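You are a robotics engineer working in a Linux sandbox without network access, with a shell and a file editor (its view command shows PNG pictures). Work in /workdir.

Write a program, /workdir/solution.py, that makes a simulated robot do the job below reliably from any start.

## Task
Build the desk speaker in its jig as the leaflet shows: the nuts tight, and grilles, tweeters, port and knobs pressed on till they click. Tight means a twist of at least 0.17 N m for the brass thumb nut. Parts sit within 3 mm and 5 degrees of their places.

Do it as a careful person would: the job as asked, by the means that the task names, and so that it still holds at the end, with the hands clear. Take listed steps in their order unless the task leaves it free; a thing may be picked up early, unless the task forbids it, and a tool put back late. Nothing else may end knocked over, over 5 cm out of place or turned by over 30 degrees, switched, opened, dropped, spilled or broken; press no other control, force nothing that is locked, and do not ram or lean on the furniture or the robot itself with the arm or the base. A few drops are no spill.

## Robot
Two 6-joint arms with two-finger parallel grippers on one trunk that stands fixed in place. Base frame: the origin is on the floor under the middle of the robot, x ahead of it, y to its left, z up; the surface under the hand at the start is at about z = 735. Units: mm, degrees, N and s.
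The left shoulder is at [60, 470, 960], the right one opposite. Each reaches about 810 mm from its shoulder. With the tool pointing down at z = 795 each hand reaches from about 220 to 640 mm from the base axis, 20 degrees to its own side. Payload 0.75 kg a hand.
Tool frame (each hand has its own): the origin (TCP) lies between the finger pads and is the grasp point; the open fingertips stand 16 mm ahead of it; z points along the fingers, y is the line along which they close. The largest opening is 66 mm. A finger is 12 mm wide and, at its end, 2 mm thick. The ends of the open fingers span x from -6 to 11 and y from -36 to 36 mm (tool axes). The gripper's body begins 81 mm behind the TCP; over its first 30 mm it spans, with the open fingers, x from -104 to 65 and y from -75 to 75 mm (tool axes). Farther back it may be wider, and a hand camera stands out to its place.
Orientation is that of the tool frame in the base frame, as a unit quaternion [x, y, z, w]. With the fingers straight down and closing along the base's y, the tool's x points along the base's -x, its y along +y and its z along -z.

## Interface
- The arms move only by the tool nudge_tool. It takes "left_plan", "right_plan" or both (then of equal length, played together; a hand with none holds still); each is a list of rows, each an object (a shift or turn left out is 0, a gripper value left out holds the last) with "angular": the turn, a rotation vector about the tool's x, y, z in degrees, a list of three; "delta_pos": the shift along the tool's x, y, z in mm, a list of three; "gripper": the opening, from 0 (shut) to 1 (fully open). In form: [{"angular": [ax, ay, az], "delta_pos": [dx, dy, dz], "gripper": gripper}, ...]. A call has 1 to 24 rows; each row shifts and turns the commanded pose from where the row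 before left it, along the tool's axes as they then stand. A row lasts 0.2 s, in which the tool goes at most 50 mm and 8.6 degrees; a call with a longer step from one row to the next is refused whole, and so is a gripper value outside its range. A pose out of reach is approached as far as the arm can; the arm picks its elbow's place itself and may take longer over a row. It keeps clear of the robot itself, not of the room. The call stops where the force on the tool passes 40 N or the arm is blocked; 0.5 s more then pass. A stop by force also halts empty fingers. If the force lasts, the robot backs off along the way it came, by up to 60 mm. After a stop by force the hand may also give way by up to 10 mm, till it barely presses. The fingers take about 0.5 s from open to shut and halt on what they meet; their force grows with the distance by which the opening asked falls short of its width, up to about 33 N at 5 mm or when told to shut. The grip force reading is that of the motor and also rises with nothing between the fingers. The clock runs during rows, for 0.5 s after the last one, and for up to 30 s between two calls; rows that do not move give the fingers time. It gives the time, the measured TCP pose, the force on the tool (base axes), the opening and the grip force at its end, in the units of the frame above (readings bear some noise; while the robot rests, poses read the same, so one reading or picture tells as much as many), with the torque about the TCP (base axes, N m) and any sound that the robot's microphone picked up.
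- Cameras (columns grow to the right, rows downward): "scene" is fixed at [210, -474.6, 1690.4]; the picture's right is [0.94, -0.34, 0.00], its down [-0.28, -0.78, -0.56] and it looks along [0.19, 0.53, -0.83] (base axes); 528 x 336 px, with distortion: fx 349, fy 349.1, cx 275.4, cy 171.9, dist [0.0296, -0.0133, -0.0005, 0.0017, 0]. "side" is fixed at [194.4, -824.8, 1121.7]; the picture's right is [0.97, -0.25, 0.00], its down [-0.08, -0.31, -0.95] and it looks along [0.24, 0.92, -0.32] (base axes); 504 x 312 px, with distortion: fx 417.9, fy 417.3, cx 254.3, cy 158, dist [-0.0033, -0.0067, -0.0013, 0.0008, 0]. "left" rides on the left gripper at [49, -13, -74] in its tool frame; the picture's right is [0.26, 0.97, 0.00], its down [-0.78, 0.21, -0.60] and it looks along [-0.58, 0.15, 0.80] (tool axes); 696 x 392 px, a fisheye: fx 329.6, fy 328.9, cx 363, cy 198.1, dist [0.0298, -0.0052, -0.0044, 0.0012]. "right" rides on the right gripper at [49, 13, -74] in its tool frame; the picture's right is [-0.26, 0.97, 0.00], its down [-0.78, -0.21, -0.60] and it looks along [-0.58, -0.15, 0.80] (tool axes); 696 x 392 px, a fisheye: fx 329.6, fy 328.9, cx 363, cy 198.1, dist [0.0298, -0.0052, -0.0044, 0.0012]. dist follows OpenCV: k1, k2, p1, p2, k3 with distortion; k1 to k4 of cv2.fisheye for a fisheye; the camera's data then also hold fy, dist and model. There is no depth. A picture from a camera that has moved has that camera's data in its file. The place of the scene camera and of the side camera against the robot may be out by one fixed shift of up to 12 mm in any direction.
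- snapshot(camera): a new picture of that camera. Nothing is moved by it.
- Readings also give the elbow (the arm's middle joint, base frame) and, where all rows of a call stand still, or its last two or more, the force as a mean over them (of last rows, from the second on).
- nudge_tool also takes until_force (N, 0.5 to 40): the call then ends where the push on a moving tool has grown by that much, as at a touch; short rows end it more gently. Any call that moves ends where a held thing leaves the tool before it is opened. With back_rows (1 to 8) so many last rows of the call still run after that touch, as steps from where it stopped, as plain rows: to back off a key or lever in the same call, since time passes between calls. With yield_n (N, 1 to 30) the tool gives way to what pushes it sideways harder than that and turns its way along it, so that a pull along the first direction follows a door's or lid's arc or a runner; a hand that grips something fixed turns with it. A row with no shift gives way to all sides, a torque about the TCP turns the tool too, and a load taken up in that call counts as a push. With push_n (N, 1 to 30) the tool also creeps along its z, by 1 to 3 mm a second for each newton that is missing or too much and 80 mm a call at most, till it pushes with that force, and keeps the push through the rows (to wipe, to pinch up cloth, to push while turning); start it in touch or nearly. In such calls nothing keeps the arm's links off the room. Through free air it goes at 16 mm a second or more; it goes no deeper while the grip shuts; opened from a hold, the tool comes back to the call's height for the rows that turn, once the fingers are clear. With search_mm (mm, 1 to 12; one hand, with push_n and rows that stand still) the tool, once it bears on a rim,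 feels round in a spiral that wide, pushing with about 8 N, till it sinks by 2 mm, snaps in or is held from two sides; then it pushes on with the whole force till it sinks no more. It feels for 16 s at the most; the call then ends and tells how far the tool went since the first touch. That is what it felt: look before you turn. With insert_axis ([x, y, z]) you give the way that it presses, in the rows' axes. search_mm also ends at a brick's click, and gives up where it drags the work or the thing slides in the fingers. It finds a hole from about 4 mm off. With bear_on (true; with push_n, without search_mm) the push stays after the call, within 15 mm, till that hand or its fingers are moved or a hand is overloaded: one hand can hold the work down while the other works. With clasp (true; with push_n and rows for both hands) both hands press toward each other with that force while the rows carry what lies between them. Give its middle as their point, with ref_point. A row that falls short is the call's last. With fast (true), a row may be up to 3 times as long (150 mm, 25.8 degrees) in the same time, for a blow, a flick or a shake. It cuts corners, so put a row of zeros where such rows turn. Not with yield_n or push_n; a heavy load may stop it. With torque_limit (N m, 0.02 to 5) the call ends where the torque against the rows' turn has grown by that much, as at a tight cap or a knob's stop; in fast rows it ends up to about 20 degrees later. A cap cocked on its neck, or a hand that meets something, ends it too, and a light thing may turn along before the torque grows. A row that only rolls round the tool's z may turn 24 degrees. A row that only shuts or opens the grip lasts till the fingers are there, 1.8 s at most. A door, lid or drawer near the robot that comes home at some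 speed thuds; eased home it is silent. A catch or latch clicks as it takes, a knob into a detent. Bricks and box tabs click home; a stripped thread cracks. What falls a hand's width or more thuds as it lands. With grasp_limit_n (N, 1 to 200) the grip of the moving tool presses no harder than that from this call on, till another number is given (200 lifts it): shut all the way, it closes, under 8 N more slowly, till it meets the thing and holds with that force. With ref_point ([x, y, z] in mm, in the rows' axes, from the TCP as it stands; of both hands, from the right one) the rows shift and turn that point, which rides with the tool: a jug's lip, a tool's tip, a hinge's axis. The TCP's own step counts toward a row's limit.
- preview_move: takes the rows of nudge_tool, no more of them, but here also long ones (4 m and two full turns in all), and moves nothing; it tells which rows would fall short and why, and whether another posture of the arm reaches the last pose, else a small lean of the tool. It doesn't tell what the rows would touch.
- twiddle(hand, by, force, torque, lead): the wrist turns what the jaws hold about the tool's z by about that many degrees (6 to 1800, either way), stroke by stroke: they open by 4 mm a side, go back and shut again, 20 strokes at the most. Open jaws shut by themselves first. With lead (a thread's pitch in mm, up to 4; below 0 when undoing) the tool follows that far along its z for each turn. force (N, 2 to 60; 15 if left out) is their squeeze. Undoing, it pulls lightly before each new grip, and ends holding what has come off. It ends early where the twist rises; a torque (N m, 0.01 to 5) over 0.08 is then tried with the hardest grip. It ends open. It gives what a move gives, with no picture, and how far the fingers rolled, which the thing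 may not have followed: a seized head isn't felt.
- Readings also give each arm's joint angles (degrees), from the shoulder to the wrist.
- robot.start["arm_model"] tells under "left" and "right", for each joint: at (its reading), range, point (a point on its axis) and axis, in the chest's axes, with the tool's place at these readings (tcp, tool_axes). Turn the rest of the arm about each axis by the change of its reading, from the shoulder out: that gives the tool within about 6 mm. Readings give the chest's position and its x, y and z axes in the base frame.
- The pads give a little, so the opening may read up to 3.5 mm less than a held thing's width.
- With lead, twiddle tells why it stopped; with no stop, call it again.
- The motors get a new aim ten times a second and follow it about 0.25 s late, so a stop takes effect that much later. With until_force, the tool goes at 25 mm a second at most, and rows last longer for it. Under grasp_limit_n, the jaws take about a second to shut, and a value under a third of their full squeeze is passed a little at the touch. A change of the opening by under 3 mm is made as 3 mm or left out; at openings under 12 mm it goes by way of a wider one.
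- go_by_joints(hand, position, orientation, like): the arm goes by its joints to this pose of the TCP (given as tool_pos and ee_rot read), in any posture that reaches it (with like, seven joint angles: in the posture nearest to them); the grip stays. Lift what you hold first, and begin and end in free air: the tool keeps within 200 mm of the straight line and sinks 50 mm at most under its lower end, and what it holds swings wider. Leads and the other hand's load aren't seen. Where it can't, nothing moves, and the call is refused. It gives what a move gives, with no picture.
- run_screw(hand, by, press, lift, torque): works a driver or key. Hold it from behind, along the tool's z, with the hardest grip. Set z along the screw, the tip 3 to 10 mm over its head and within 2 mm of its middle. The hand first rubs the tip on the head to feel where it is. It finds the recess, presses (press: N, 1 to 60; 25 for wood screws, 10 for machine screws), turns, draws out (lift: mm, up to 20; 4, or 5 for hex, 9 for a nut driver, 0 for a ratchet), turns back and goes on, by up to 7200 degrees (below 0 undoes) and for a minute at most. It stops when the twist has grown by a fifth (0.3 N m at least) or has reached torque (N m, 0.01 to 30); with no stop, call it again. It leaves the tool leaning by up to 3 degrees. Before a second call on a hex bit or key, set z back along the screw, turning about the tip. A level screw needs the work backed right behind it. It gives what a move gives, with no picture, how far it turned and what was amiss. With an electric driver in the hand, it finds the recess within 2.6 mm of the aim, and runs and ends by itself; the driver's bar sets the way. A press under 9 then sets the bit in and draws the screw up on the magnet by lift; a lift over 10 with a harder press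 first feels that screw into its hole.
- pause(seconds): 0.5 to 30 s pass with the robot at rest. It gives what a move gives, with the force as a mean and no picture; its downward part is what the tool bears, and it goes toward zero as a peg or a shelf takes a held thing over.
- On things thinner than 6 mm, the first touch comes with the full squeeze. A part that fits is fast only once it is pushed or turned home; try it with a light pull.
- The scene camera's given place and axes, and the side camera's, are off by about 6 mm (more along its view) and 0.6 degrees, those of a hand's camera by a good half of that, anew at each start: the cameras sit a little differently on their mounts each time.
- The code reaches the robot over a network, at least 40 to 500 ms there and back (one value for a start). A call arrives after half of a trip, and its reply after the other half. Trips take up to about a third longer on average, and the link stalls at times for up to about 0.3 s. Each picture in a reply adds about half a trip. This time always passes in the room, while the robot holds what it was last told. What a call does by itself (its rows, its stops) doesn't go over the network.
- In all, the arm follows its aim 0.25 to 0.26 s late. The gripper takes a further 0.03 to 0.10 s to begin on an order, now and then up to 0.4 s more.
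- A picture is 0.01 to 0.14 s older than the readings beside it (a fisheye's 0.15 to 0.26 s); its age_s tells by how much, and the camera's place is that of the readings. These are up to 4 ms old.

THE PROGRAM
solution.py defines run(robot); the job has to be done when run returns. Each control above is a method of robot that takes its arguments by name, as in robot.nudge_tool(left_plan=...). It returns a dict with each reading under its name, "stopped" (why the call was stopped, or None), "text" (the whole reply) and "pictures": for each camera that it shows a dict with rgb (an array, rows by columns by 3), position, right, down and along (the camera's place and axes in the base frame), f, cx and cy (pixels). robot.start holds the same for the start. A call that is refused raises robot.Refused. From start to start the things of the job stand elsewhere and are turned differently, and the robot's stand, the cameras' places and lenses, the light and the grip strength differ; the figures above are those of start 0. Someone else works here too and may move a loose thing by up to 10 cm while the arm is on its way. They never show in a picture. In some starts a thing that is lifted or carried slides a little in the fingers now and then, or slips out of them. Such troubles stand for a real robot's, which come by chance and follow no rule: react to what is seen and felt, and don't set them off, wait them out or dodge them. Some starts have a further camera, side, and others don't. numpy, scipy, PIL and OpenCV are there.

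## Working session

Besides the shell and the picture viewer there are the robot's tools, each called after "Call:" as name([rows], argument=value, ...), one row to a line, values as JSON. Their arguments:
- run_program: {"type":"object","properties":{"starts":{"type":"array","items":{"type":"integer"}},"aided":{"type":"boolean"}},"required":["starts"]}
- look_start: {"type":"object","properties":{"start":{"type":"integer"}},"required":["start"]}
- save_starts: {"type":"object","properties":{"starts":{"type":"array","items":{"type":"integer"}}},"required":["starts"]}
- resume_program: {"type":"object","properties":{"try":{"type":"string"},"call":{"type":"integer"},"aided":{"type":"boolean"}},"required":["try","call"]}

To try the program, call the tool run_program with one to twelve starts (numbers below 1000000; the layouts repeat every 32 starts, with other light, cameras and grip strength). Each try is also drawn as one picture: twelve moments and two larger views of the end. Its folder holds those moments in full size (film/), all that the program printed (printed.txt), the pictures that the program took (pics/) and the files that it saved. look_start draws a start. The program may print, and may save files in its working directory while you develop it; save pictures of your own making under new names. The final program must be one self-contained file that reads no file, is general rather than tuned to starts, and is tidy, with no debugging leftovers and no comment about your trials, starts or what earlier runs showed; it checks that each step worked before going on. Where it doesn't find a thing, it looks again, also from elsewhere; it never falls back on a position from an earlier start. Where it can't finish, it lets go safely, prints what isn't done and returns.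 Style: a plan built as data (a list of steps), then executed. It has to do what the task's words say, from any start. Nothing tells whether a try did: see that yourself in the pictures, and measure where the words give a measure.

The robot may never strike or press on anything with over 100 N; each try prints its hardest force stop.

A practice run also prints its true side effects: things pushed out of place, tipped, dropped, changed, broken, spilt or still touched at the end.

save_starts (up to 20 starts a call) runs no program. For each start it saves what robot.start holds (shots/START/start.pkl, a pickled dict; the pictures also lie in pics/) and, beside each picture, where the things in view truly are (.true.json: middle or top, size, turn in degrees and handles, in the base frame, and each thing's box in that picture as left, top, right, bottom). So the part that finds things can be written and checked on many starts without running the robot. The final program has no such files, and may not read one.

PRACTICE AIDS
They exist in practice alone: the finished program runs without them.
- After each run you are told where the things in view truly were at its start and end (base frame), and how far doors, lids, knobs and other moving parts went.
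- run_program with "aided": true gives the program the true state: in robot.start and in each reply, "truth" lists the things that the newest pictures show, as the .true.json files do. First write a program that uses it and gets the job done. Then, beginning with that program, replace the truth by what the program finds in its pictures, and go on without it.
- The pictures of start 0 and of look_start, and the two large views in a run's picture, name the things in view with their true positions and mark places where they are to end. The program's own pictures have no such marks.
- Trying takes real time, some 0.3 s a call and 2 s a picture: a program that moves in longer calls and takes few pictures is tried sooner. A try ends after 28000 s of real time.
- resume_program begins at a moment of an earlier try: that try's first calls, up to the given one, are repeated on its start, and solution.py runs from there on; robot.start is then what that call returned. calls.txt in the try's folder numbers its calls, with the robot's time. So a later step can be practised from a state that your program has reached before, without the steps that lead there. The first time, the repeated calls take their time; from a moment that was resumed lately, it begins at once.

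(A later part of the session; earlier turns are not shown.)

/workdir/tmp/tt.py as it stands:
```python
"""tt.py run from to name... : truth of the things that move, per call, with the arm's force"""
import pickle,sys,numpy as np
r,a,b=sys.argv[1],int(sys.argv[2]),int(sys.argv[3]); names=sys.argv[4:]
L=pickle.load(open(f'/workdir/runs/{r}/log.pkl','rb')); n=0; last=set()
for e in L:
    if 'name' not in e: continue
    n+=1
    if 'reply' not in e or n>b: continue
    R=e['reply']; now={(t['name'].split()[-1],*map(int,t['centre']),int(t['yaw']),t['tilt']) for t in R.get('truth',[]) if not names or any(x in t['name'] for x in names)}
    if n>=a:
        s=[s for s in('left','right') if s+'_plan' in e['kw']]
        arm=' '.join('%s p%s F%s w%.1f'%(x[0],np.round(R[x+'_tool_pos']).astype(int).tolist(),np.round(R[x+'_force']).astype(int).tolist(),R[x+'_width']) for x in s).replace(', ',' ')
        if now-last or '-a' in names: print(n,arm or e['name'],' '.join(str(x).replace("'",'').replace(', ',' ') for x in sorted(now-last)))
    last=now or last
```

Call:
run_program(starts=[64,65,67,69,71,73,77,80,83,87,91,94], aided=true)

```text
start 64: the program ran to its end; ended at 2231 s after 1137 calls; force stops 1, the hardest at 40 N; side effects: none; picture: runs/022_start64/film.png
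truly, at the start (base frame, mm): battery pack middle [319.0, 266.0, 744.0], turned 20.0 degrees; control amplifier middle [321.0, 65.0, 775.0], turned -80.0 degrees; ply divider middle [548.0, 385.0, 770.0], turned -90.0 degrees; damping pad middle [545.0, 579.0, 749.0], turned 102.0 degrees; ply divider middle [592.0, 385.0, 770.0], turned -90.0 degrees; damping pad middle [541.0, 491.0, 749.0], turned -81.0 degrees; front baffle middle [410.0, 458.0, 759.0], turned -90.0 degrees; full range driver middle [528.0, -330.0, 751.0], turned -145.0 degrees; full range driver middle [341.0, -150.0, 751.0], turned -66.0 degrees; brass thumb nut middle [355.0, -9.0, 741.0], turned -10.0 degrees; brass thumb nut middle [402.0, -45.0, 741.0], turned -98.0 degrees; brass thumb nut middle [403.0, -278.0, 741.0], turned 38.0 degrees; brass thumb nut middle [344.0, -83.0, 741.0], turned -163.0 degrees; driver grille middle [301.0, -252.0, 742.0], turned -19.0 degrees; driver grille middle [458.0, -124.0, 742.0], turned 176.0 degrees; small tweeter middle [500.0, -223.0, 747.0], turned -67.0 degrees
truly, at the end (base frame, mm): battery pack middle [453.0, 129.0, 753.0], turned -90.0 degrees; control amplifier middle [510.0, 130.0, 784.0], turned -90.0 degrees; ply divider middle [480.0, 87.0, 774.0], turned 0.0 degrees; damping pad middle [481.0, 212.0, 758.0], turned 90.0 degrees; ply divider middle [479.0, 171.0, 774.0], turned 0.0 degrees; damping pad middle [481.0, 43.0, 758.0], turned -89.0 degrees; front baffle middle [480.0, 129.0, 809.0], turned -90.0 degrees; full range driver middle [462.0, 50.0, 807.0], turned -58.0 degrees; full range driver middle [462.0, 207.0, 807.0], turned -95.0 degrees; brass thumb nut middle [429.0, 249.0, 820.0], turned 22.0 degrees; brass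 thumb nut middle [430.0, 9.0, 820.0], turned -135.0 degrees; brass thumb nut middle [530.0, 10.0, 820.0], turned 154.0 degrees; brass thumb nut middle [529.0, 250.0, 820.0], turned -78.0 degrees; driver grille middle [463.0, 51.0, 822.0], turned 86.0 degrees; driver grille middle [462.0, 207.0, 822.0], turned -137.0 degrees; small tweeter middle [518.0, 207.0, 814.0], turned 52.0 degrees
robot 2231 s, real 4028 s, 1137 calls

start 65: the program ran to its end; ended at 1735 s after 879 calls; force stops 0; side effects: none; picture: runs/022_start65/film.png
truly, at the start (base frame, mm): battery pack middle [357.0, 185.0, 744.0], turned 99.0 degrees; control amplifier middle [285.0, 70.0, 775.0], turned 104.0 degrees; ply divider middle [548.0, 335.0, 770.0], turned -90.0 degrees; damping pad middle [544.0, 543.0, 749.0], turned -154.0 degrees; ply divider middle [592.0, 335.0, 770.0], turned -90.0 degrees; damping pad middle [549.0, 447.0, 749.0], turned -84.0 degrees; front baffle middle [410.0, 408.0, 759.0], turned -90.0 degrees; full range driver middle [464.0, -122.0, 751.0], turned -82.0 degrees; full range driver middle [392.0, -251.0, 751.0], turned -15.0 degrees; brass thumb nut middle [368.0, -31.0, 741.0], turned -89.0 degrees; brass thumb nut middle [319.0, -143.0, 741.0], turned -97.0 degrees; brass thumb nut middle [391.0, -104.0, 741.0], turned 105.0 degrees; brass thumb nut middle [296.0, 164.0, 741.0], turned -170.0 degrees; driver grille middle [586.0, -127.0, 742.0], turned 11.0 degrees; driver grille middle [562.0, -251.0, 742.0], turned -92.0 degrees; small tweeter middle [349.0, -345.0, 747.0], turned -67.0 degrees
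truly, at the end (base frame, mm): battery pack middle [455.0, 79.0, 753.0], turned 90.0 degrees; control amplifier middle [511.0, 79.0, 784.0], turned -89.0 degrees; ply divider middle [480.0, 37.0, 774.0], turned 0.0 degrees; damping pad middle [481.0, 163.0, 758.0], turned 91.0 degrees; ply divider middle [480.0, 121.0, 774.0], turned 0.0 degrees; damping pad middle [481.0, -6.0, 758.0], turned 92.0 degrees; front baffle middle [481.0, 78.0, 809.0], turned -90.0 degrees; full range driver middle [462.0, 157.0, 807.0], turned -67.0 degrees; full range driver middle [463.0, 0.0, 807.0], turned -90.0 degrees; brass thumb nut middle [530.0, 199.0, 820.0], turned -28.0 degrees; brass thumb nut middle [530.0, -41.0, 820.0], turned -9.0 degrees; brass thumb nut middle [430.0, -41.0, 820.0], turned 174.0 degrees; brass thumb nut middle [430.0, 199.0, 820.0], turned -81.0 degrees; driver grille middle [463.0, 0.0, 822.0], turned 9.0 degrees; driver grille middle [463.0, 156.0, 822.0], turned -47.0 degrees; small tweeter middle [519.0, 0.0, 814.0], turned 38.0 degrees
robot 1735 s, real 3176 s, 879 calls

start 67: the program ran to its end; ended at 1797 s after 970 calls; force stops 0; side effects: none; picture: runs/022_start67/film.png
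truly, at the start (base frame, mm): battery pack middle [321.0, 40.0, 744.0], turned -2.0 degrees; control amplifier middle [291.0, -143.0, 775.0], turned -112.0 degrees; ply divider middle [548.0, 285.0, 770.0], turned -90.0 degrees; damping pad middle [569.0, 490.0, 749.0], turned 172.0 degrees; ply divider middle [592.0, 285.0, 770.0], turned -90.0 degrees; damping pad middle [549.0, 390.0, 749.0], turned -93.0 degrees; front baffle middle [410.0, 358.0, 759.0], turned -90.0 degrees; full range driver middle [422.0, -182.0, 751.0], turned -94.0 degrees; full range driver middle [532.0, -439.0, 751.0], turned -177.0 degrees; brass thumb nut middle [335.0, 185.0, 741.0], turned -41.0 degrees; brass thumb nut middle [360.0, -169.0, 741.0], turned -17.0 degrees; brass thumb nut middle [371.0, 93.0, 741.0], turned 173.0 degrees; brass thumb nut middle [314.0, -314.0, 741.0], turned -45.0 degrees; driver grille middle [501.0, -225.0, 742.0], turned 0.0 degrees; driver grille middle [391.0, -295.0, 742.0], turned -112.0 degrees; small tweeter middle [584.0, -259.0, 747.0], turned -148.0 degrees
truly, at the end (base frame, mm): battery pack middle [453.0, 29.0, 753.0], turned -90.0 degrees; control amplifier middle [510.0, 28.0, 784.0], turned -91.0 degrees; ply divider middle [479.0, -13.0, 774.0], turned 0.0 degrees; damping pad middle [479.0, 113.0, 758.0], turned 90.0 degrees; ply divider middle [480.0, 71.0, 774.0], turned 0.0 degrees; damping pad middle [478.0, -57.0, 758.0], turned 89.0 degrees; front baffle middle [480.0, 28.0, 809.0], turned -90.0 degrees; full range driver middle [463.0, 106.0, 807.0], turned -60.0 degrees; full range driver middle [462.0, -50.0, 807.0], turned -102.0 degrees; brass thumb nut middle [429.0, 149.0, 820.0], turned 75.0 degrees; brass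 thumb nut middle [429.0, -91.0, 820.0], turned 119.0 degrees; brass thumb nut middle [529.0, 149.0, 820.0], turned -132.0 degrees; brass thumb nut middle [529.0, -91.0, 820.0], turned 136.0 degrees; driver grille middle [462.0, 106.0, 822.0], turned 44.0 degrees; driver grille middle [462.0, -50.0, 822.0], turned -7.0 degrees; small tweeter middle [518.0, 106.0, 814.0], turned -117.0 degrees
robot 1797 s, real 3316 s, 970 calls

start 69: the program ran to its end; ended at 1799 s after 920 calls; force stops 0; side effects: none; picture: runs/022_start69/film.png
truly, at the start (base frame, mm): battery pack middle [395.0, 128.0, 744.0], turned 147.0 degrees; control amplifier middle [344.0, 0.0, 775.0], turned 95.0 degrees; ply divider middle [598.0, 285.0, 770.0], turned -90.0 degrees; damping pad middle [612.0, 474.0, 749.0], turned 99.0 degrees; ply divider middle [642.0, 285.0, 770.0], turned -90.0 degrees; damping pad middle [603.0, 395.0, 749.0], turned -79.0 degrees; front baffle middle [460.0, 358.0, 759.0], turned -90.0 degrees; full range driver middle [417.0, -80.0, 751.0], turned -93.0 degrees; full range driver middle [484.0, -206.0, 751.0], turned 82.0 degrees; brass thumb nut middle [429.0, 62.0, 741.0], turned -2.0 degrees; brass thumb nut middle [577.0, -216.0, 741.0], turned -62.0 degrees; brass thumb nut middle [422.0, 9.0, 741.0], turned 76.0 degrees; brass thumb nut middle [511.0, -270.0, 741.0], turned 51.0 degrees; driver grille middle [394.0, -161.0, 742.0], turned 25.0 degrees; driver grille middle [604.0, -392.0, 742.0], turned -176.0 degrees; small tweeter middle [454.0, -334.0, 747.0], turned 25.0 degrees
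truly, at the end (base frame, mm): battery pack middle [503.0, 29.0, 753.0], turned 90.0 degrees; control amplifier middle [560.0, 29.0, 784.0], turned -90.0 degrees; ply divider middle [529.0, -13.0, 774.0], turned 0.0 degrees; damping pad middle [530.0, 115.0, 758.0], turned 90.0 degrees; ply divider middle [529.0, 71.0, 774.0], turned 0.0 degrees; damping pad middle [529.0, -56.0, 758.0], turned 90.0 degrees; front baffle middle [530.0, 29.0, 809.0], turned -90.0 degrees; full range driver middle [512.0, 107.0, 807.0], turned -134.0 degrees; full range driver middle [512.0, -48.0, 807.0], turned 37.0 degrees; brass thumb nut middle [479.0, 149.0, 820.0], turned 43.0 degrees; brass thumb nut middle [579.0, -91.0, 820.0], turned -116.0 degrees; brass thumb nut middle [579.0, 149.0, 820.0], turned 67.0 degrees; brass thumb nut middle [479.0, -91.0, 820.0], turned 160.0 degrees; driver grille middle [512.0, 107.0, 822.0], turned 56.0 degrees; driver grille middle [512.0, -49.0, 822.0], turned 170.0 degrees; small tweeter middle [568.0, 107.0, 814.0], turned 101.0 degrees
robot 1798 s, real 3247 s, 920 calls

start 71: the program ran to its end; ended at 2174 s after 924 calls; force stops 0; side effects: none; picture: runs/022_start71/film.png
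truly, at the start (base frame, mm): battery pack middle [348.0, 116.0, 744.0], turned 177.0 degrees; control amplifier middle [288.0, 324.0, 775.0], turned -146.0 degrees; ply divider middle [548.0, 335.0, 770.0], turned -90.0 degrees; damping pad middle [549.0, 521.0, 749.0], turned -99.0 degrees; ply divider middle [592.0, 335.0, 770.0], turned -90.0 degrees; damping pad middle [571.0, 440.0, 749.0], turned -82.0 degrees; front baffle middle [410.0, 408.0, 759.0], turned -90.0 degrees; full range driver middle [513.0, -128.0, 751.0], turned 18.0 degrees; full range driver middle [430.0, -234.0, 751.0], turned 35.0 degrees; brass thumb nut middle [580.0, -49.0, 741.0], turned -96.0 degrees; brass thumb nut middle [339.0, 192.0, 741.0], turned -77.0 degrees; brass thumb nut middle [352.0, -114.0, 741.0], turned 111.0 degrees; brass thumb nut middle [559.0, -221.0, 741.0], turned 59.0 degrees; driver grille middle [420.0, -139.0, 742.0], turned -172.0 degrees; driver grille middle [565.0, -351.0, 742.0], turned 107.0 degrees; small tweeter middle [269.0, -132.0, 747.0], turned 164.0 degrees
truly, at the end (base frame, mm): battery pack middle [453.0, 80.0, 753.0], turned 90.0 degrees; control amplifier middle [510.0, 79.0, 784.0], turned -90.0 degrees; ply divider middle [480.0, 37.0, 774.0], turned 0.0 degrees; damping pad middle [481.0, 164.0, 758.0], turned -90.0 degrees; ply divider middle [480.0, 121.0, 774.0], turned 0.0 degrees; damping pad middle [480.0, -6.0, 758.0], turned 90.0 degrees; front baffle middle [480.0, 79.0, 809.0], turned -90.0 degrees; full range driver middle [462.0, 156.0, 807.0], turned 49.0 degrees; full range driver middle [462.0, 1.0, 807.0], turned -23.0 degrees; brass thumb nut middle [530.0, -41.0, 820.0], turned -102.0 degrees; brass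 thumb nut middle [429.0, 199.0, 820.0], turned 30.0 degrees; brass thumb nut middle [529.0, 199.0, 820.0], turned -174.0 degrees; brass thumb nut middle [430.0, -41.0, 820.0], turned 161.0 degrees; driver grille middle [462.0, 156.0, 822.0], turned -143.0 degrees; driver grille middle [462.0, 1.0, 822.0], turned -163.0 degrees; small tweeter middle [518.0, 157.0, 814.0], turned -150.0 degrees
robot 2174 s, real 3819 s, 924 calls

start 73: the program ran to its end; ended at 1780 s after 952 calls; force stops 0; side effects: none; picture: runs/022_start73/film.png
truly, at the start (base frame, mm): battery pack middle [320.0, 463.0, 744.0], turned -139.0 degrees; control amplifier middle [593.0, 73.0, 775.0], turned -102.0 degrees; ply divider middle [548.0, 335.0, 770.0], turned -90.0 degrees; damping pad middle [541.0, 523.0, 749.0], turned -90.0 degrees; ply divider middle [592.0, 335.0, 770.0], turned -90.0 degrees; damping pad middle [577.0, 447.0, 749.0], turned -83.0 degrees; front baffle middle [410.0, 408.0, 759.0], turned -90.0 degrees; full range driver middle [544.0, -337.0, 751.0], turned -102.0 degrees; full range driver middle [471.0, -227.0, 751.0], turned 106.0 degrees; brass thumb nut middle [353.0, 60.0, 741.0], turned -54.0 degrees; brass thumb nut middle [320.0, 166.0, 741.0], turned 4.0 degrees; brass thumb nut middle [355.0, -148.0, 741.0], turned 131.0 degrees; brass thumb nut middle [294.0, -174.0, 741.0], turned -108.0 degrees; driver grille middle [441.0, -112.0, 742.0], turned 103.0 degrees; driver grille middle [383.0, -391.0, 742.0], turned -66.0 degrees; small tweeter middle [369.0, -87.0, 747.0], turned -83.0 degrees
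truly, at the end (base frame, mm): battery pack middle [454.0, 79.0, 753.0], turned -90.0 degrees; control amplifier middle [512.0, 80.0, 784.0], turned -89.0 degrees; ply divider middle [481.0, 37.0, 774.0], turned 0.0 degrees; damping pad middle [482.0, -5.0, 758.0], turned 91.0 degrees; ply divider middle [481.0, 121.0, 774.0], turned 0.0 degrees; damping pad middle [480.0, 165.0, 758.0], turned -89.0 degrees; front baffle middle [481.0, 79.0, 809.0], turned -90.0 degrees; full range driver middle [462.0, 0.0, 807.0], turned -12.0 degrees; full range driver middle [463.0, 156.0, 807.0], turned 119.0 degrees; brass thumb nut middle [431.0, 199.0, 820.0], turned 9.0 degrees; brass thumb nut middle [531.0, 199.0, 820.0], turned 120.0 degrees; brass thumb nut middle [431.0, -41.0, 820.0], turned -151.0 degrees; brass thumb nut middle [531.0, -41.0, 820.0], turned -6.0 degrees; driver grille middle [463.0, 157.0, 822.0], turned 118.0 degrees; driver grille middle [463.0, 0.0, 821.0], turned -153.0 degrees; small tweeter middle [519.0, 1.0, 814.0], turned -84.0 degrees
robot 1780 s, real 3350 s, 952 calls

start 77: the program ran to its end; ended at 1973 s after 1035 calls; force stops 0; side effects: none; picture: runs/022_start77/film.png
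truly, at the start (base frame, mm): battery pack middle [334.0, 344.0, 744.0], turned -6.0 degrees; control amplifier middle [388.0, 198.0, 775.0], turned 22.0 degrees; ply divider middle [598.0, 385.0, 770.0], turned -90.0 degrees; damping pad middle [622.0, 605.0, 749.0], turned 67.0 degrees; ply divider middle [642.0, 385.0, 770.0], turned -90.0 degrees; damping pad middle [631.0, 503.0, 749.0], turned -173.0 degrees; front baffle middle [460.0, 458.0, 759.0], turned -90.0 degrees; full range driver middle [491.0, -62.0, 751.0], turned 150.0 degrees; full range driver middle [515.0, -280.0, 751.0], turned -73.0 degrees; brass thumb nut middle [372.0, 28.0, 741.0], turned 82.0 degrees; brass thumb nut middle [322.0, 12.0, 741.0], turned 96.0 degrees; brass thumb nut middle [368.0, -183.0, 741.0], turned -76.0 degrees; brass thumb nut middle [567.0, -398.0, 741.0], turned -87.0 degrees; driver grille middle [590.0, -94.0, 742.0], turned -60.0 degrees; driver grille middle [593.0, -186.0, 742.0], turned -87.0 degrees; small tweeter middle [620.0, -330.0, 747.0], turned -176.0 degrees
truly, at the end (base frame, mm): battery pack middle [504.0, 129.0, 753.0], turned 90.0 degrees; control amplifier middle [561.0, 129.0, 784.0], turned -90.0 degrees; ply divider middle [530.0, 87.0, 774.0], turned 0.0 degrees; damping pad middle [528.0, 212.0, 758.0], turned 92.0 degrees; ply divider middle [530.0, 171.0, 774.0], turned 0.0 degrees; damping pad middle [532.0, 41.0, 758.0], turned -87.0 degrees; front baffle middle [530.0, 129.0, 809.0], turned -90.0 degrees; full range driver middle [513.0, 51.0, 807.0], turned 121.0 degrees; full range driver middle [512.0, 206.0, 807.0], turned 2.0 degrees; brass thumb nut middle [480.0, 249.0, 820.0], turned 156.0 degrees; brass thumb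 nut middle [580.0, 249.0, 820.0], turned -143.0 degrees; brass thumb nut middle [480.0, 9.0, 820.0], turned 39.0 degrees; brass thumb nut middle [580.0, 9.0, 820.0], turned -112.0 degrees; driver grille middle [512.0, 51.0, 822.0], turned -75.0 degrees; driver grille middle [512.0, 207.0, 822.0], turned -26.0 degrees; small tweeter middle [568.0, 51.0, 814.0], turned -129.0 degrees
robot 1973 s, real 3672 s, 1035 calls

start 80: the program ran to its end; ended at 2750 s after 1314 calls; force stops 0; side effects: ds driver1 is still touched; picture: runs/022_start80/film.png
truly, at the start (base frame, mm): battery pack middle [357.0, 44.0, 744.0], turned -6.0 degrees; control amplifier middle [336.0, -33.0, 775.0], turned 164.0 degrees; ply divider middle [548.0, 185.0, 770.0], turned -90.0 degrees; damping pad middle [544.0, 387.0, 749.0], turned -104.0 degrees; ply divider middle [592.0, 185.0, 770.0], turned -90.0 degrees; damping pad middle [545.0, 297.0, 749.0], turned -84.0 degrees; front baffle middle [410.0, 258.0, 759.0], turned -90.0 degrees; full range driver middle [586.0, -457.0, 751.0], turned -72.0 degrees; full range driver middle [374.0, -366.0, 751.0], turned 37.0 degrees; brass thumb nut middle [353.0, -125.0, 741.0], turned 148.0 degrees; brass thumb nut middle [495.0, -268.0, 741.0], turned -100.0 degrees; brass thumb nut middle [515.0, -418.0, 741.0], turned 60.0 degrees; brass thumb nut middle [451.0, -381.0, 741.0], turned 143.0 degrees; driver grille middle [328.0, -512.0, 742.0], turned 7.0 degrees; driver grille middle [583.0, -536.0, 742.0], turned 2.0 degrees; small tweeter middle [349.0, -263.0, 747.0], turned 156.0 degrees
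truly, at the end (base frame, mm): battery pack middle [454.0, -70.0, 753.0], turned 90.0 degrees; control amplifier middle [510.0, -71.0, 784.0], turned -90.0 degrees; ply divider middle [479.0, -113.0, 774.0], turned 0.0 degrees; damping pad middle [478.0, 13.0, 758.0], turned -90.0 degrees; ply divider middle [479.0, -29.0, 774.0], turned 0.0 degrees; damping pad middle [479.0, -157.0, 758.0], turned 90.0 degrees; front baffle middle [607.0, -52.0, 777.0], turned -90.0 degrees; full range driver middle [454.0, 2.0, 787.0], turned 99.0 degrees; full range driver middle [460.0, -150.0, 828.0], turned 36.0 degrees; brass thumb nut middle [430.0, 49.0, 820.0], turned -112.0 degrees; brass thumb nut middle [530.0, 49.0, 820.0], turned -157.0 degrees; brass thumb nut middle [429.0, -191.0, 820.0], turned -141.0 degrees; brass thumb nut middle [529.0, -191.0, 820.0], turned -85.0 degrees; driver grille middle [328.0, -512.0, 742.0], turned 7.0 degrees; driver grille middle [583.0, -536.0, 742.0], turned 2.0 degrees; small tweeter middle [349.0, -263.0, 747.0], turned 156.0 degrees
no baffle is to be seen
no driver is to be seen
, line 1187, in follow
    if not self.play(motion if opening is None else motion.grip(opening, wait=False)):
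           ~~~~~~~~~^^^^^^^^^^^^^^^^^^^^^^^^^^^^^^^^^^^^^^^^^^^^^^^^^^^^^^^^^^^^^^^^^
  File "solution.py", line 1160, in play
    self.call("nudge_tool", **options, **{
    ~~~~~~~~~^^^^^^^^^^^^^^^^^^^^^^^^^^^^^
        motion.side + "_plan": motion.rows[first:first + MOST_ROWS] for motion in motions})
        ^^^^^^^^^^^^^^^^^^^^^^^^^^^^^^^^^^^^^^^^^^^^^^^^^^^^^^^^^^^^^^^^^^^^^^^^^^^^^^^^^^^
  File "solution.py", line 1135, in call
    self.reply = getattr(self.robot, control)(**arguments)
                 ~~~~~~~~~~~~~~~~~~~~~~~~~~~~^^^^^^^^^^^^^
  File "solution.py", line 2784, in call
    if _STATE["time"] > _STATE.get("limit", 2750): raise RuntimeError("time limit")
                                                   ^^^^^^^^^^^^^^^^^^^^^^^^^^^^^^^^
RuntimeError: time limit

robot 2750 s, real 4326 s, 1315 calls

start 83: the program ran to its end; ended at 2304 s after 1073 calls; force stops 0; side effects: none; picture: runs/022_start83/film.png
truly, at the start (base frame, mm): battery pack middle [368.0, 321.0, 744.0], turned 76.0 degrees; control amplifier middle [390.0, 156.0, 775.0], turned -137.0 degrees; ply divider middle [598.0, 335.0, 770.0], turned -90.0 degrees; damping pad middle [610.0, 529.0, 749.0], turned -64.0 degrees; ply divider middle [642.0, 335.0, 770.0], turned -90.0 degrees; damping pad middle [610.0, 448.0, 749.0], turned -86.0 degrees; front baffle middle [460.0, 408.0, 759.0], turned -90.0 degrees; full range driver middle [470.0, -133.0, 751.0], turned -134.0 degrees; full range driver middle [355.0, -93.0, 751.0], turned 163.0 degrees; brass thumb nut middle [550.0, -189.0, 741.0], turned -91.0 degrees; brass thumb nut middle [380.0, -184.0, 741.0], turned -104.0 degrees; brass thumb nut middle [634.0, 45.0, 741.0], turned 80.0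 degrees; brass thumb nut middle [554.0, -342.0, 741.0], turned -87.0 degrees; driver grille middle [660.0, -394.0, 742.0], turned -77.0 degrees; driver grille middle [544.0, -253.0, 742.0], turned -77.0 degrees; small tweeter middle [448.0, -274.0, 747.0], turned -78.0 degrees
truly, at the end (base frame, mm): battery pack middle [502.0, 79.0, 753.0], turned 90.0 degrees; control amplifier middle [560.0, 79.0, 784.0], turned -90.0 degrees; ply divider middle [529.0, 37.0, 774.0], turned 0.0 degrees; damping pad middle [528.0, 163.0, 758.0], turned -90.0 degrees; ply divider middle [529.0, 121.0, 774.0], turned 0.0 degrees; damping pad middle [528.0, -7.0, 758.0], turned 90.0 degrees; front baffle middle [530.0, 78.0, 809.0], turned -90.0 degrees; full range driver middle [512.0, 0.0, 807.0], turned 167.0 degrees; full range driver middle [512.0, 156.0, 807.0], turned -167.0 degrees; brass thumb nut middle [579.0, 199.0, 820.0], turned 38.0 degrees; brass thumb nut middle [579.0, -41.0, 820.0], turned -164.0 degrees; brass thumb nut middle [479.0, 199.0, 820.0], turned -149.0 degrees; brass thumb nut middle [479.0, -41.0, 820.0], turned -77.0 degrees; driver grille middle [512.0, 0.0, 822.0], turned 6.0 degrees; driver grille middle [512.0, 156.0, 822.0], turned -16.0 degrees; small tweeter middle [568.0, 156.0, 814.0], turned -18.0 degrees
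robot 2304 s, real 4151 s, 1073 calls

start 87: the program ran to its end; ended at 1814 s after 899 calls; force stops 0; side effects: none; picture: runs/022_start87/film.png
truly, at the start (base frame, mm): battery pack middle [250.0, 385.0, 744.0], turned -81.0 degrees; control amplifier middle [308.0, 62.0, 775.0], turned 124.0 degrees; ply divider middle [498.0, 335.0, 770.0], turned -90.0 degrees; damping pad middle [518.0, 540.0, 749.0], turned -86.0 degrees; ply divider middle [542.0, 335.0, 770.0], turned -90.0 degrees; damping pad middle [510.0, 454.0, 749.0], turned -105.0 degrees; front baffle middle [360.0, 408.0, 759.0], turned -90.0 degrees; full range driver middle [424.0, -163.0, 751.0], turned 40.0 degrees; full range driver middle [541.0, -375.0, 751.0], turned 151.0 degrees; brass thumb nut middle [288.0, 178.0, 741.0], turned 4.0 degrees; brass thumb nut middle [532.0, 152.0, 741.0], turned -160.0 degrees; brass thumb nut middle [301.0, -278.0, 741.0], turned -32.0 degrees; brass thumb nut middle [276.0, -121.0, 741.0], turned -69.0 degrees; driver grille middle [522.0, -172.0, 742.0], turned -120.0 degrees; driver grille middle [417.0, -379.0, 742.0], turned -135.0 degrees; small tweeter middle [348.0, -146.0, 747.0], turned -40.0 degrees
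truly, at the end (base frame, mm): battery pack middle [402.0, 79.0, 753.0], turned 90.0 degrees; control amplifier middle [460.0, 79.0, 784.0], turned -91.0 degrees; ply divider middle [429.0, 37.0, 774.0], turned 0.0 degrees; damping pad middle [428.0, 164.0, 758.0], turned -90.0 degrees; ply divider middle [429.0, 121.0, 774.0], turned 0.0 degrees; damping pad middle [428.0, -7.0, 758.0], turned -90.0 degrees; front baffle middle [430.0, 78.0, 809.0], turned -90.0 degrees; full range driver middle [412.0, 156.0, 807.0], turned 56.0 degrees; full range driver middle [412.0, 0.0, 807.0], turned 167.0 degrees; brass thumb nut middle [379.0, 199.0, 820.0], turned 110.0 degrees; brass thumb nut middle [479.0, 199.0, 820.0], turned -93.0 degrees; brass thumb nut middle [479.0, -41.0, 820.0], turned -81.0 degrees; brass thumb nut middle [379.0, -41.0, 820.0], turned 3.0 degrees; driver grille middle [412.0, 156.0, 822.0], turned -76.0 degrees; driver grille middle [412.0, 0.0, 822.0], turned 1.0 degrees; small tweeter middle [468.0, 156.0, 814.0], turned 52.0 degrees
robot 1814 s, real 3238 s, 899 calls

start 91: the program ran to its end; ended at 2082 s after 962 calls; force stops 0; side effects: none; picture: runs/022_start91/film.png
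truly, at the start (base frame, mm): battery pack middle [295.0, 278.0, 744.0], turned -54.0 degrees; control amplifier middle [340.0, -20.0, 775.0], turned 114.0 degrees; ply divider middle [548.0, 235.0, 770.0], turned -90.0 degrees; damping pad middle [584.0, 416.0, 749.0], turned -87.0 degrees; ply divider middle [592.0, 235.0, 770.0], turned -90.0 degrees; damping pad middle [557.0, 349.0, 749.0], turned -88.0 degrees; front baffle middle [410.0, 308.0, 759.0], turned -90.0 degrees; full range driver middle [370.0, -276.0, 751.0], turned -61.0 degrees; full range driver middle [301.0, -111.0, 751.0], turned 75.0 degrees; brass thumb nut middle [368.0, -114.0, 741.0], turned 127.0 degrees; brass thumb nut middle [308.0, 50.0, 741.0], turned 64.0 degrees; brass thumb nut middle [447.0, -407.0, 741.0], turned -59.0 degrees; brass thumb nut middle [612.0, -400.0, 741.0], turned 40.0 degrees; driver grille middle [361.0, -369.0, 742.0], turned 70.0 degrees; driver grille middle [593.0, -319.0, 742.0], turned -104.0 degrees; small tweeter middle [271.0, -360.0, 747.0], turned 85.0 degrees
truly, at the end (base frame, mm): battery pack middle [453.0, -21.0, 753.0], turned -90.0 degrees; control amplifier middle [510.0, -21.0, 784.0], turned -90.0 degrees; ply divider middle [480.0, 21.0, 774.0], turned 0.0 degrees; damping pad middle [480.0, 64.0, 758.0], turned -90.0 degrees; ply divider middle [480.0, -63.0, 774.0], turned 0.0 degrees; damping pad middle [480.0, -105.0, 758.0], turned 90.0 degrees; front baffle middle [479.0, -21.0, 809.0], turned -90.0 degrees; full range driver middle [461.0, -99.0, 807.0], turned -46.0 degrees; full range driver middle [462.0, 57.0, 807.0], turned 101.0 degrees; brass thumb nut middle [529.0, 99.0, 820.0], turned 156.0 degrees; brass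 thumb nut middle [429.0, 99.0, 820.0], turned 155.0 degrees; brass thumb nut middle [429.0, -141.0, 820.0], turned 47.0 degrees; brass thumb nut middle [529.0, -141.0, 820.0], turned 115.0 degrees; driver grille middle [461.0, -99.0, 822.0], turned 100.0 degrees; driver grille middle [461.0, 57.0, 822.0], turned -119.0 degrees; small tweeter middle [517.0, -99.0, 814.0], turned -5.0 degrees
robot 2081 s, real 3615 s, 962 calls

start 94: the program ran to its end; ended at 1916 s after 991 calls; force stops 0; side effects: none; picture: runs/022_start94/film.png
truly, at the start (base frame, mm): battery pack middle [388.0, 4.0, 744.0], turned 147.0 degrees; control amplifier middle [349.0, -158.0, 775.0], turned 62.0 degrees; ply divider middle [598.0, 285.0, 770.0], turned -90.0 degrees; damping pad middle [631.0, 481.0, 749.0], turned -78.0 degrees; ply divider middle [642.0, 285.0, 770.0], turned -90.0 degrees; damping pad middle [633.0, 405.0, 749.0], turned -79.0 degrees; front baffle middle [460.0, 358.0, 759.0], turned -90.0 degrees; full range driver middle [519.0, -453.0, 751.0], turned -115.0 degrees; full range driver middle [518.0, -241.0, 751.0], turned 38.0 degrees; brass thumb nut middle [423.0, -85.0, 741.0], turned 101.0 degrees; brass thumb nut middle [481.0, -147.0, 741.0], turned 117.0 degrees; brass thumb nut middle [403.0, -410.0, 741.0], turned 108.0 degrees; brass thumb nut middle [357.0, -235.0, 741.0], turned 0.0 degrees; driver grille middle [637.0, -193.0, 742.0], turned -3.0 degrees; driver grille middle [619.0, -323.0, 742.0], turned 109.0 degrees; small tweeter middle [416.0, -262.0, 747.0], turned -11.0 degrees
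truly, at the end (base frame, mm): battery pack middle [504.0, 30.0, 753.0], turned 90.0 degrees; control amplifier middle [560.0, 29.0, 784.0], turned -91.0 degrees; ply divider middle [530.0, -13.0, 774.0], turned 0.0 degrees; damping pad middle [529.0, 115.0, 758.0], turned -89.0 degrees; ply divider middle [529.0, 71.0, 774.0], turned 0.0 degrees; damping pad middle [530.0, -55.0, 758.0], turned 90.0 degrees; front baffle middle [530.0, 29.0, 809.0], turned -90.0 degrees; full range driver middle [512.0, -49.0, 807.0], turned -145.0 degrees; full range driver middle [512.0, 107.0, 807.0], turned 22.0 degrees; brass thumb nut middle [480.0, 149.0, 820.0], turned -177.0 degrees; brass thumb nut middle [580.0, 149.0, 820.0], turned 113.0 degrees; brass thumb nut middle [579.0, -91.0, 820.0], turned -92.0 degrees; brass thumb nut middle [479.0, -91.0, 820.0], turned -33.0 degrees; driver grille middle [511.0, -49.0, 822.0], turned 11.0 degrees; driver grille middle [512.0, 107.0, 822.0], turned 109.0 degrees; small tweeter middle [567.0, -49.0, 814.0], turned 79.0 degrees
robot 1916 s, real 3591 s, 991 calls
```

```bash
cd /workdir; for d in runs/022_start*/; do echo == $d; grep -E "^[0-9]+ [0-9]+s (LOST|TROUBLE|FAILED|SWEEP)" $d/trace.txt | cut -c1-110 | head -14; done; cd tmp; python n6.py 022; python t63.py $(ls ../runs | grep -E '^022_start[0-9]+$') 2>&1 | cut -c1-200 | tail -40
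```

```text
== runs/022_start64/
18 30s SWEEP 1 90.00 [120.4 -122.8] 264.00 [('knob', [600.0, 308.0])]
29 82s LOST amplifier it slipped out of the fingers
171 348s LOST divider it slipped out of the fingers
424 814s TROUBLE nut it has tipped between the fingers
1114 2194s TROUBLE knob it has tipped between the fingers
== runs/022_start65/
181 369s LOST pad the fingers did not get hold of it
== runs/022_start67/
694 1321s LOST driver it slipped out of the fingers
== runs/022_start69/
90 197s LOST amplifier the fingers did not get hold of it
== runs/022_start71/
18 37s SWEEP -1 180.00 [114.2 -77.6] 75.00 [('nut', [588.0, -114.0])]
== runs/022_start73/
46 111s LOST amplifier it is not where it was
55 132s LOST amplifier it is not where it was
658 1281s LOST driver it is not where it was
== runs/022_start77/
18 30s SWEEP 1 180.00 [114.2 -127.6] 282.00 [('knob', [629.0, 320.0])]
261 499s LOST nut it is not where it was
== runs/022_start80/
296 551s LOST baffle it slipped out of the fingers
425 791s FAILED baffle no baffle is to be seen
543 1050s TROUBLE nut it has tipped between the fingers
574 1103s TROUBLE nut it has tipped between the fingers
583 1117s LOST nut it slipped out of the fingers
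625 1197s TROUBLE nut it has tipped between the fingers
657 1247s TROUBLE nut it has tipped between the fingers
994 1963s TROUBLE driver it sits askew
1016 1999s TROUBLE driver it sits askew
1037 2029s TROUBLE driver it sits askew
1058 2060s TROUBLE driver it sits askew
1082 2094s TROUBLE driver it sits askew
1104 2126s TROUBLE driver it sits askew
1114 2140s LOST driver it slipped out of the fingers
== runs/022_start83/
40 113s SWEEP 1 180.00 [114.2 -85.5] 222.00 [('nut', [634.0, 257.0])]
96 248s LOST battery the fingers did not get hold of it
== runs/022_start87/
480 981s LOST nut it has fallen off its stud
== runs/022_start91/
689 1536s LOST driver it slipped out of the fingers
== runs/022_start94/
896 1748s LOST tweeter it is not where it was
022 -20 8 30 mean [ 1.  -0.5  0.4] sd [0.8 1.  0.8] corr with host x,z 0.41 0.17
022 12 50 34 mean [-0.7 -0.3 -0. ] sd [3.4 1.5 0.6] corr with host x,z -0.19 0.48
   65 398 right 0 [  2.5   1.1   0.9 203.    2.8   2.    1. ]
   67 275 left 0 [ 2.2 -0.6  1.6 58.   2.6  1.9  1. ]
   67 373 left 0 [ 1.6 -3.3  3.1 63.   3.5  2.9  0. ]
   69 372 left 24 [ 2.9 -1.2  2.4 69.   3.8  1.7  1. ]
   73 273 left 0 [ 2.3 -0.5  0.6 86.   0.2  1.5  0. ]
   80 438 left 24 [ -0.3  -2.4  -0.2 334.    1.7  -0.6   0. ]
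   80 523 left 24 [-12.2  -1.9  -0.2 259.    1.6   0.1   1. ]
   80 556 left 20 [ -8.1   2.4  -1.3 301.    2.7  -0.8   0. ]
   80 606 left 20 [ -7.3   4.    0.5 239.    3.3   0.1   0. ]
   80 638 left 32 [ -8.7  -2.3  -0.9 156.    2.2  -0.1   1. ]
   80 670 left 32 [ -6.2   5.2  -0.6 236.    3.1  -0.    0. ]
   80 839 right 0 [ -0.2  -2.5  -0.9 187.   -0.7  -0.2   0. ]
   80 904 right 0 [  1.8  -1.8  -0.2 190.    0.1  -0.2   1. ]
== 022_start64
 | 281 baffl 1 -0 0 0 | 308 nut 1 -0 0 0 | 384 nut 1 -0 1 -0 | 424 nut 1 -1 2 -0 | 494 nut 2 -2 1 -2 | 607 nut 2 -2 2 -2 | 813 drive 2 -2 2 -2 | 836 drive 2 -2 2 -2 | 874 grill 2 -2 2 -2 | 897 grill 2
== 022_start65
 | 213 baffl 0 -2 1 -2 | 238 nut 0 -0 1 -0 | 307 nut -1 -0 0 -0 | 383 nut -1 -2 0 -2 | 470 nut 1 -2 1 -2 | 623 drive 1 -2 1 -2 | 646 drive 1 -2 1 -2 | 686 grill 1 -2 1 -2 | 717 grill 1 -2 1 -2 | 740 p
== 022_start67
 | 233 baffl -2 -0 -1 0 | 261 nut -2 -2 -2 0 | 359 nut -2 -2 -1 -0 | 431 nut -2 -2 -1 -2 | 532 nut -2 -2 -1 -2 | 685 drive -2 -2 -1 -2 | 701 drive -2 -2 -1 -2 | 723 drive -2 -2 -1 -2 | 761 grill -2 -2
== 022_start69
 | 263 baffl 0 -0 -1 2 | 289 nut 0 -0 0 2 | 358 nut 0 -0 0 2 | 462 nut 0 -2 0 0 | 544 nut 0 -2 0 0 | 653 drive 0 -2 0 0 | 681 drive 0 -2 0 0 | 720 grill 0 -2 0 0 | 745 grill 0 -2 0 0 | 768 port 0 -2 0
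== 022_start71
 | 271 baffl 1 -2 2 -0 | 297 nut 0 0 1 0 | 373 nut 0 0 1 0 | 466 nut 0 -1 1 -0 | 554 nut 1 -2 1 -0 | 684 drive 1 -2 1 -0 | 709 drive 1 -2 1 -0 | 748 grill 1 -2 2 -0 | 772 grill 1 -0 2 0 | 796 port 1 -
== 022_start73
 | 235 baffl -1 0 -1 0 | 260 nut 0 0 -1 2 | 340 nut 0 0 -1 2 | 436 nut 0 0 -1 0 | 532 nut 2 -0 0 0 | 680 drive 2 -0 0 0 | 702 drive 2 -0 0 0 | 741 grill 2 -0 0 0 | 764 grill 2 -0 0 0 | 790 port 2 -0 0
== 022_start77
 | 231 baffl 1 -2 -1 -0 | 256 nut 1 -2 -1 -0 | 267 nut 0 -2 -3 -0 | 358 nut 0 -2 -2 -0 | 433 nut 2 -4 -2 -2 | 528 nut 3 -4 -1 -2 | 745 drive 3 -4 -1 -2 | 768 drive 2 -4 -2 -2 | 811 grill 3 -4 -2 -2 | 
== 022_start80
 | 285 baffl 0 -2 -1 0 | 425 nut -1 -0 -1 2 | 508 nut -1 -0 -1 2 | 543 nut -1 -0 -1 2 | 574 nut -1 -0 -1 2 | 592 nut -1 -0 -1 2 | 625 nut -1 -0 -1 0 | 657 nut -1 -0 -2 2 | 823 nut -1 -2 -2 -0 | 887 nu
== 022_start83
 | 286 baffl -1 -2 -1 -0 | 311 nut -1 -0 -1 0 | 409 nut -1 -2 -2 -0 | 529 nut -1 -2 -2 -2 | 627 nut -1 -2 -2 -2 | 771 drive -1 -2 -2 -2 | 796 drive -1 -2 -2 -2 | 834 grill -1 -2 -2 -2 | 857 grill -1 -
== 022_start87
 | 190 baffl -1 -0 0 0 | 220 nut -1 0 0 2 | 292 nut -2 0 0 2 | 373 nut -2 -2 0 -0 | 442 nut -2 -2 0 -0 | 486 nut -2 -2 0 -0 | 508 nut -2 -2 0 -0 | 533 nut -2 -2 0 -0 | 640 drive -2 -2 0 -0 | 664 drive
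== 022_start91
 | 271 baffl 0 0 0 0 | 296 nut 0 0 -1 0 | 401 nut 0 0 0 0 | 499 nut 0 -0 0 -0 | 596 nut 0 -0 0 -0 | 677 drive 0 -0 0 -0 | 697 drive 0 -0 0 -0 | 719 drive 0 -0 0 -0 | 742 grill 0 -0 0 -0 | 771 grill 0 
== 022_start94
 | 221 baffl 0 0 -1 1 | 246 nut 0 0 -1 2 | 335 nut 0 0 -1 2 | 441 nut 0 -0 -1 1 | 548 nut 0 -0 -1 0 | 697 drive 0 -0 -1 0 | 720 drive 0 -0 -1 0 | 759 grill 0 -0 -1 0 | 783 grill 0 -0 -1 0 | 807 port 0
```

View /workdir/runs/022_start65/film.png

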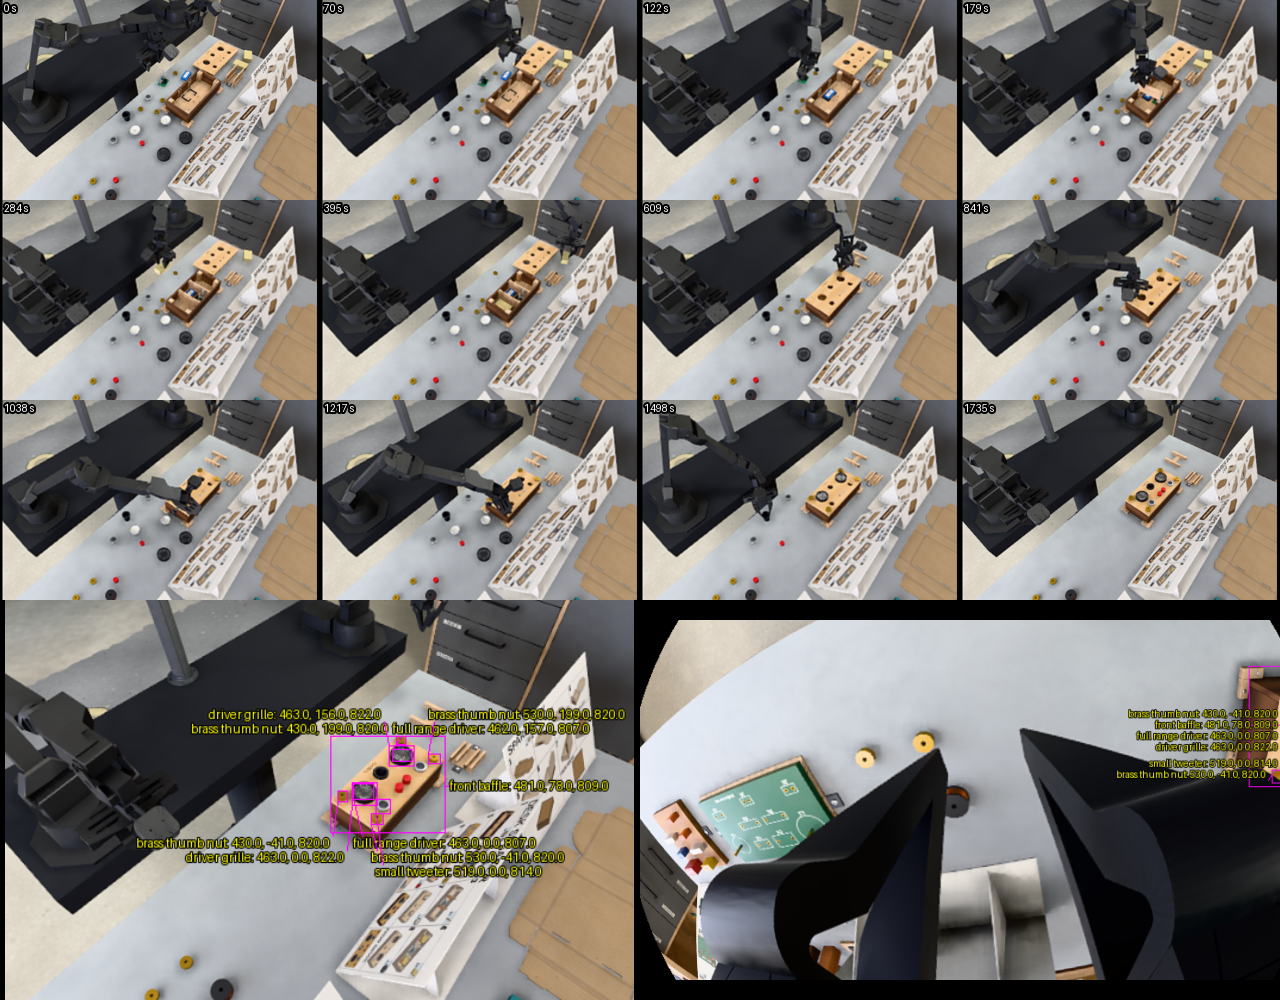

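```bash
cd /workdir/tmp; python t80.py $(ls ../runs | grep -E '^022_start[0-9]+$') | cut -c1-250 | head -60; sed -n '/LEG baffle/,/FAILED/p' ../runs/022_start80/trace.txt | cut -c1-220 | head -30; python tt.py 022_start80 285 300 baffle | cut -c1-200
```

```text
== 022_start64
492 493 nudge [ 0.  -1.5  2.  -1.5] -> [ 0.5 -2.5  2.5 -1.5] | tighten 32.00 0.36 [-1.80 -1.40 -1.64 -0.69 0.18 -29.6] 22.50
== 022_start65
== 022_start67
379 380 nudge [-1.  -1.5  0.  -2.5] -> [-2.5 -2.5 -0.5 -1.5] | feed [-0.08 0.36 5.51 0.04 -0.13 -0.14] 24.80
== 022_start69
== 022_start71
391 392 nudge [ 0.  -0.5  2.  -0.5] -> [ 0.  -0.5  2.  -0.5] | feed [-0.64 0.94 5.56 0.12 -0.16 -0.14] 23.00
== 022_start73
454 455 nudge [ 0.5  2.  -0.5  2. ] -> [ 0.5  1.5 -0.5  1.5] | feed [-0.20 -0.42 3.96 -0.19 0.20 -0.19] 24.50
== 022_start77
452 453 nudge [ 2.5 -1.5 -0.5 -1.5] -> [ 3.  -3.5 -2.  -1.5] | feed [-0.41 -0.11 4.69 -0.17 -0.03 -0.02] 23.40
== 022_start80
== 022_start83
== 022_start87
722 723 nudge [-1.  -0.5 -2.   0.5] -> [-1.  -1.5 -1.   0.5] | scrub -3 -0.86 1.72 8.80 [-0.05 -0.10 0.23]
== 022_start91
== 022_start94
285 529s LEG baffle 13.82 lay_in left 36 0 [411.9 255.6 755.0] -90.48 [479.3 -73.1 804.0] -90.50
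290 538s sight baffle 0.82 327 0.74 [-2.45 2.65 -1.03 0.29 0.08 -0.08]
292 543s down [-0.10 0.08 -0.84]
293 544s shut 29.20 33.20 [-0.99 1.98 -1.72]
296 551s SAID nudge_tool stopped in row 13 (left hand): the held thing left the tool; the commanded pose is now the measured one stopped in row 13 (left hand): the held thing left the tool; the commanded pose is now the 
296 551s LOST baffle it slipped out of the fingers
301 562s strays [(0.12, 0, [620.0, -61.0, 755.0]), (0.09, 0, [628.0, -16.0, 734.0]), (0.09, 0, [620.0, -14.0, 755.0]), (0.07, 0, [485.0, 107.0, 755.0])]
301 562s look for baffle [514.7 -76.1 735.0] 0.12 (0 [620.2 -61.0 755.2] -0.27)
304 567s strays [(0.15, 0, [630.0, -88.0, 733.0]), (0.08, 0, [625.0, -78.0, 756.0])]
304 567s look for baffle [584.7 -76.1 735.0] 0.15 (0 [630.3 -88.1 733.2] -90.61)
307 571s strays [(0.06, 0, [476.0, 104.0, 753.0]), (0.05, 0, [483.0, 111.0, 736.0]), (0.03, 0, [360.0, -42.0, 735.0])]
307 571s look for baffle [444.7 -76.1 735.0] 0.06 (0 [476.0 104.4 753.2] 90.27)
310 577s strays [(0.1, 0, [622.0, -16.0, 736.0]), (0.08, 0, [617.0, -12.0, 755.0]), (0.07, 0, [618.0, -65.0, 735.0])]
310 577s look for baffle [569.3 -73.1 734.3] 0.10 (0 [621.6 -16.3 735.5] 88.29)
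313 581s strays [(0.05, 0, [519.0, 112.0, 754.0])]
313 581s look for baffle [439.3 -73.1 734.3] 0.05 (0 [518.5 111.6 754.4] 173.83)
316 586s strays [(0.16, 0, [311.0, -9.0, 734.0]), (0.13, 0, [312.0, -6.0, 756.0])]
316 586s look for baffle [309.3 -73.1 734.3] 0.16 (0 [310.7 -9.46 734.4] -0.88)
319 591s strays [(0.15, 0, [573.0, -340.0, 735.0]), (0.12, 0, [553.0, -327.0, 755.0]), (0.12, 0, [553.0, -379.0, 754.0])]
319 591s look for baffle [569.3 -293.1 734.3] 0.15 (0 [573.4 -339.8 735.2] 179.32)
323 600s strays [(0.15, 0, [487.0, 150.0, 755.0]), (0.14, 0, [558.0, 238.0, 755.0])]
323 600s look for baffle [569.3 146.9 734.3] 0.15 (0 [486.7 150.3 755.3] -90.67)
327 608s strays []
327 608s look for baffle [439.3 -293.1 734.3] 0 None
331 616s strays [(0.06, 0, [459.0, 143.0, 755.0]), (0.06, 0, [536.0, 242.0, 755.0]), (0.06, 0, [459.0, 151.0, 735.0])]
331 616s look for baffle [439.3 146.9 734.3] 0.06 (0 [458.9 143.3 754.6] -84.73)
335 624s strays [(0.13, 0, [311.0, -201.0, 757.0]), (0.05, 0, [432.0, -264.0, 755.0])]
335 624s look for baffle [309.3 -293.1 734.3] 0.13 (0 [310.8 -201.5 756.6] -1.17)
339 631s strays [(0.2, 0, [311.0, 157.0, 755.0]), (0.2, 0, [311.0, 142.0, 735.0]), (0.16, 0, [382.0, 274.0, 755.0]), (0.15, 0, [381.0, 149.0, 757.0])]
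339 631s look for baffle [309.3 146.9 734.3] 0.20 (0 [310.8 157.3 754.9] 179.36)
293 l p[361 257 779] F[-2 2 7] w29.2 (baffle 413 253 759 -92 0)
294 l p[360 256 805] F[4 -2 -8] w29.0 (baffle 412 253 784 -92 2)
295 l p[358 256 887] F[-1 -1 -8] w29.0 (baffle 412 252 867 -91 2)
296 l p[463 -71 890] F[0 -2 0] w0.0 (baffle 587 -52 783 -90 39)
```

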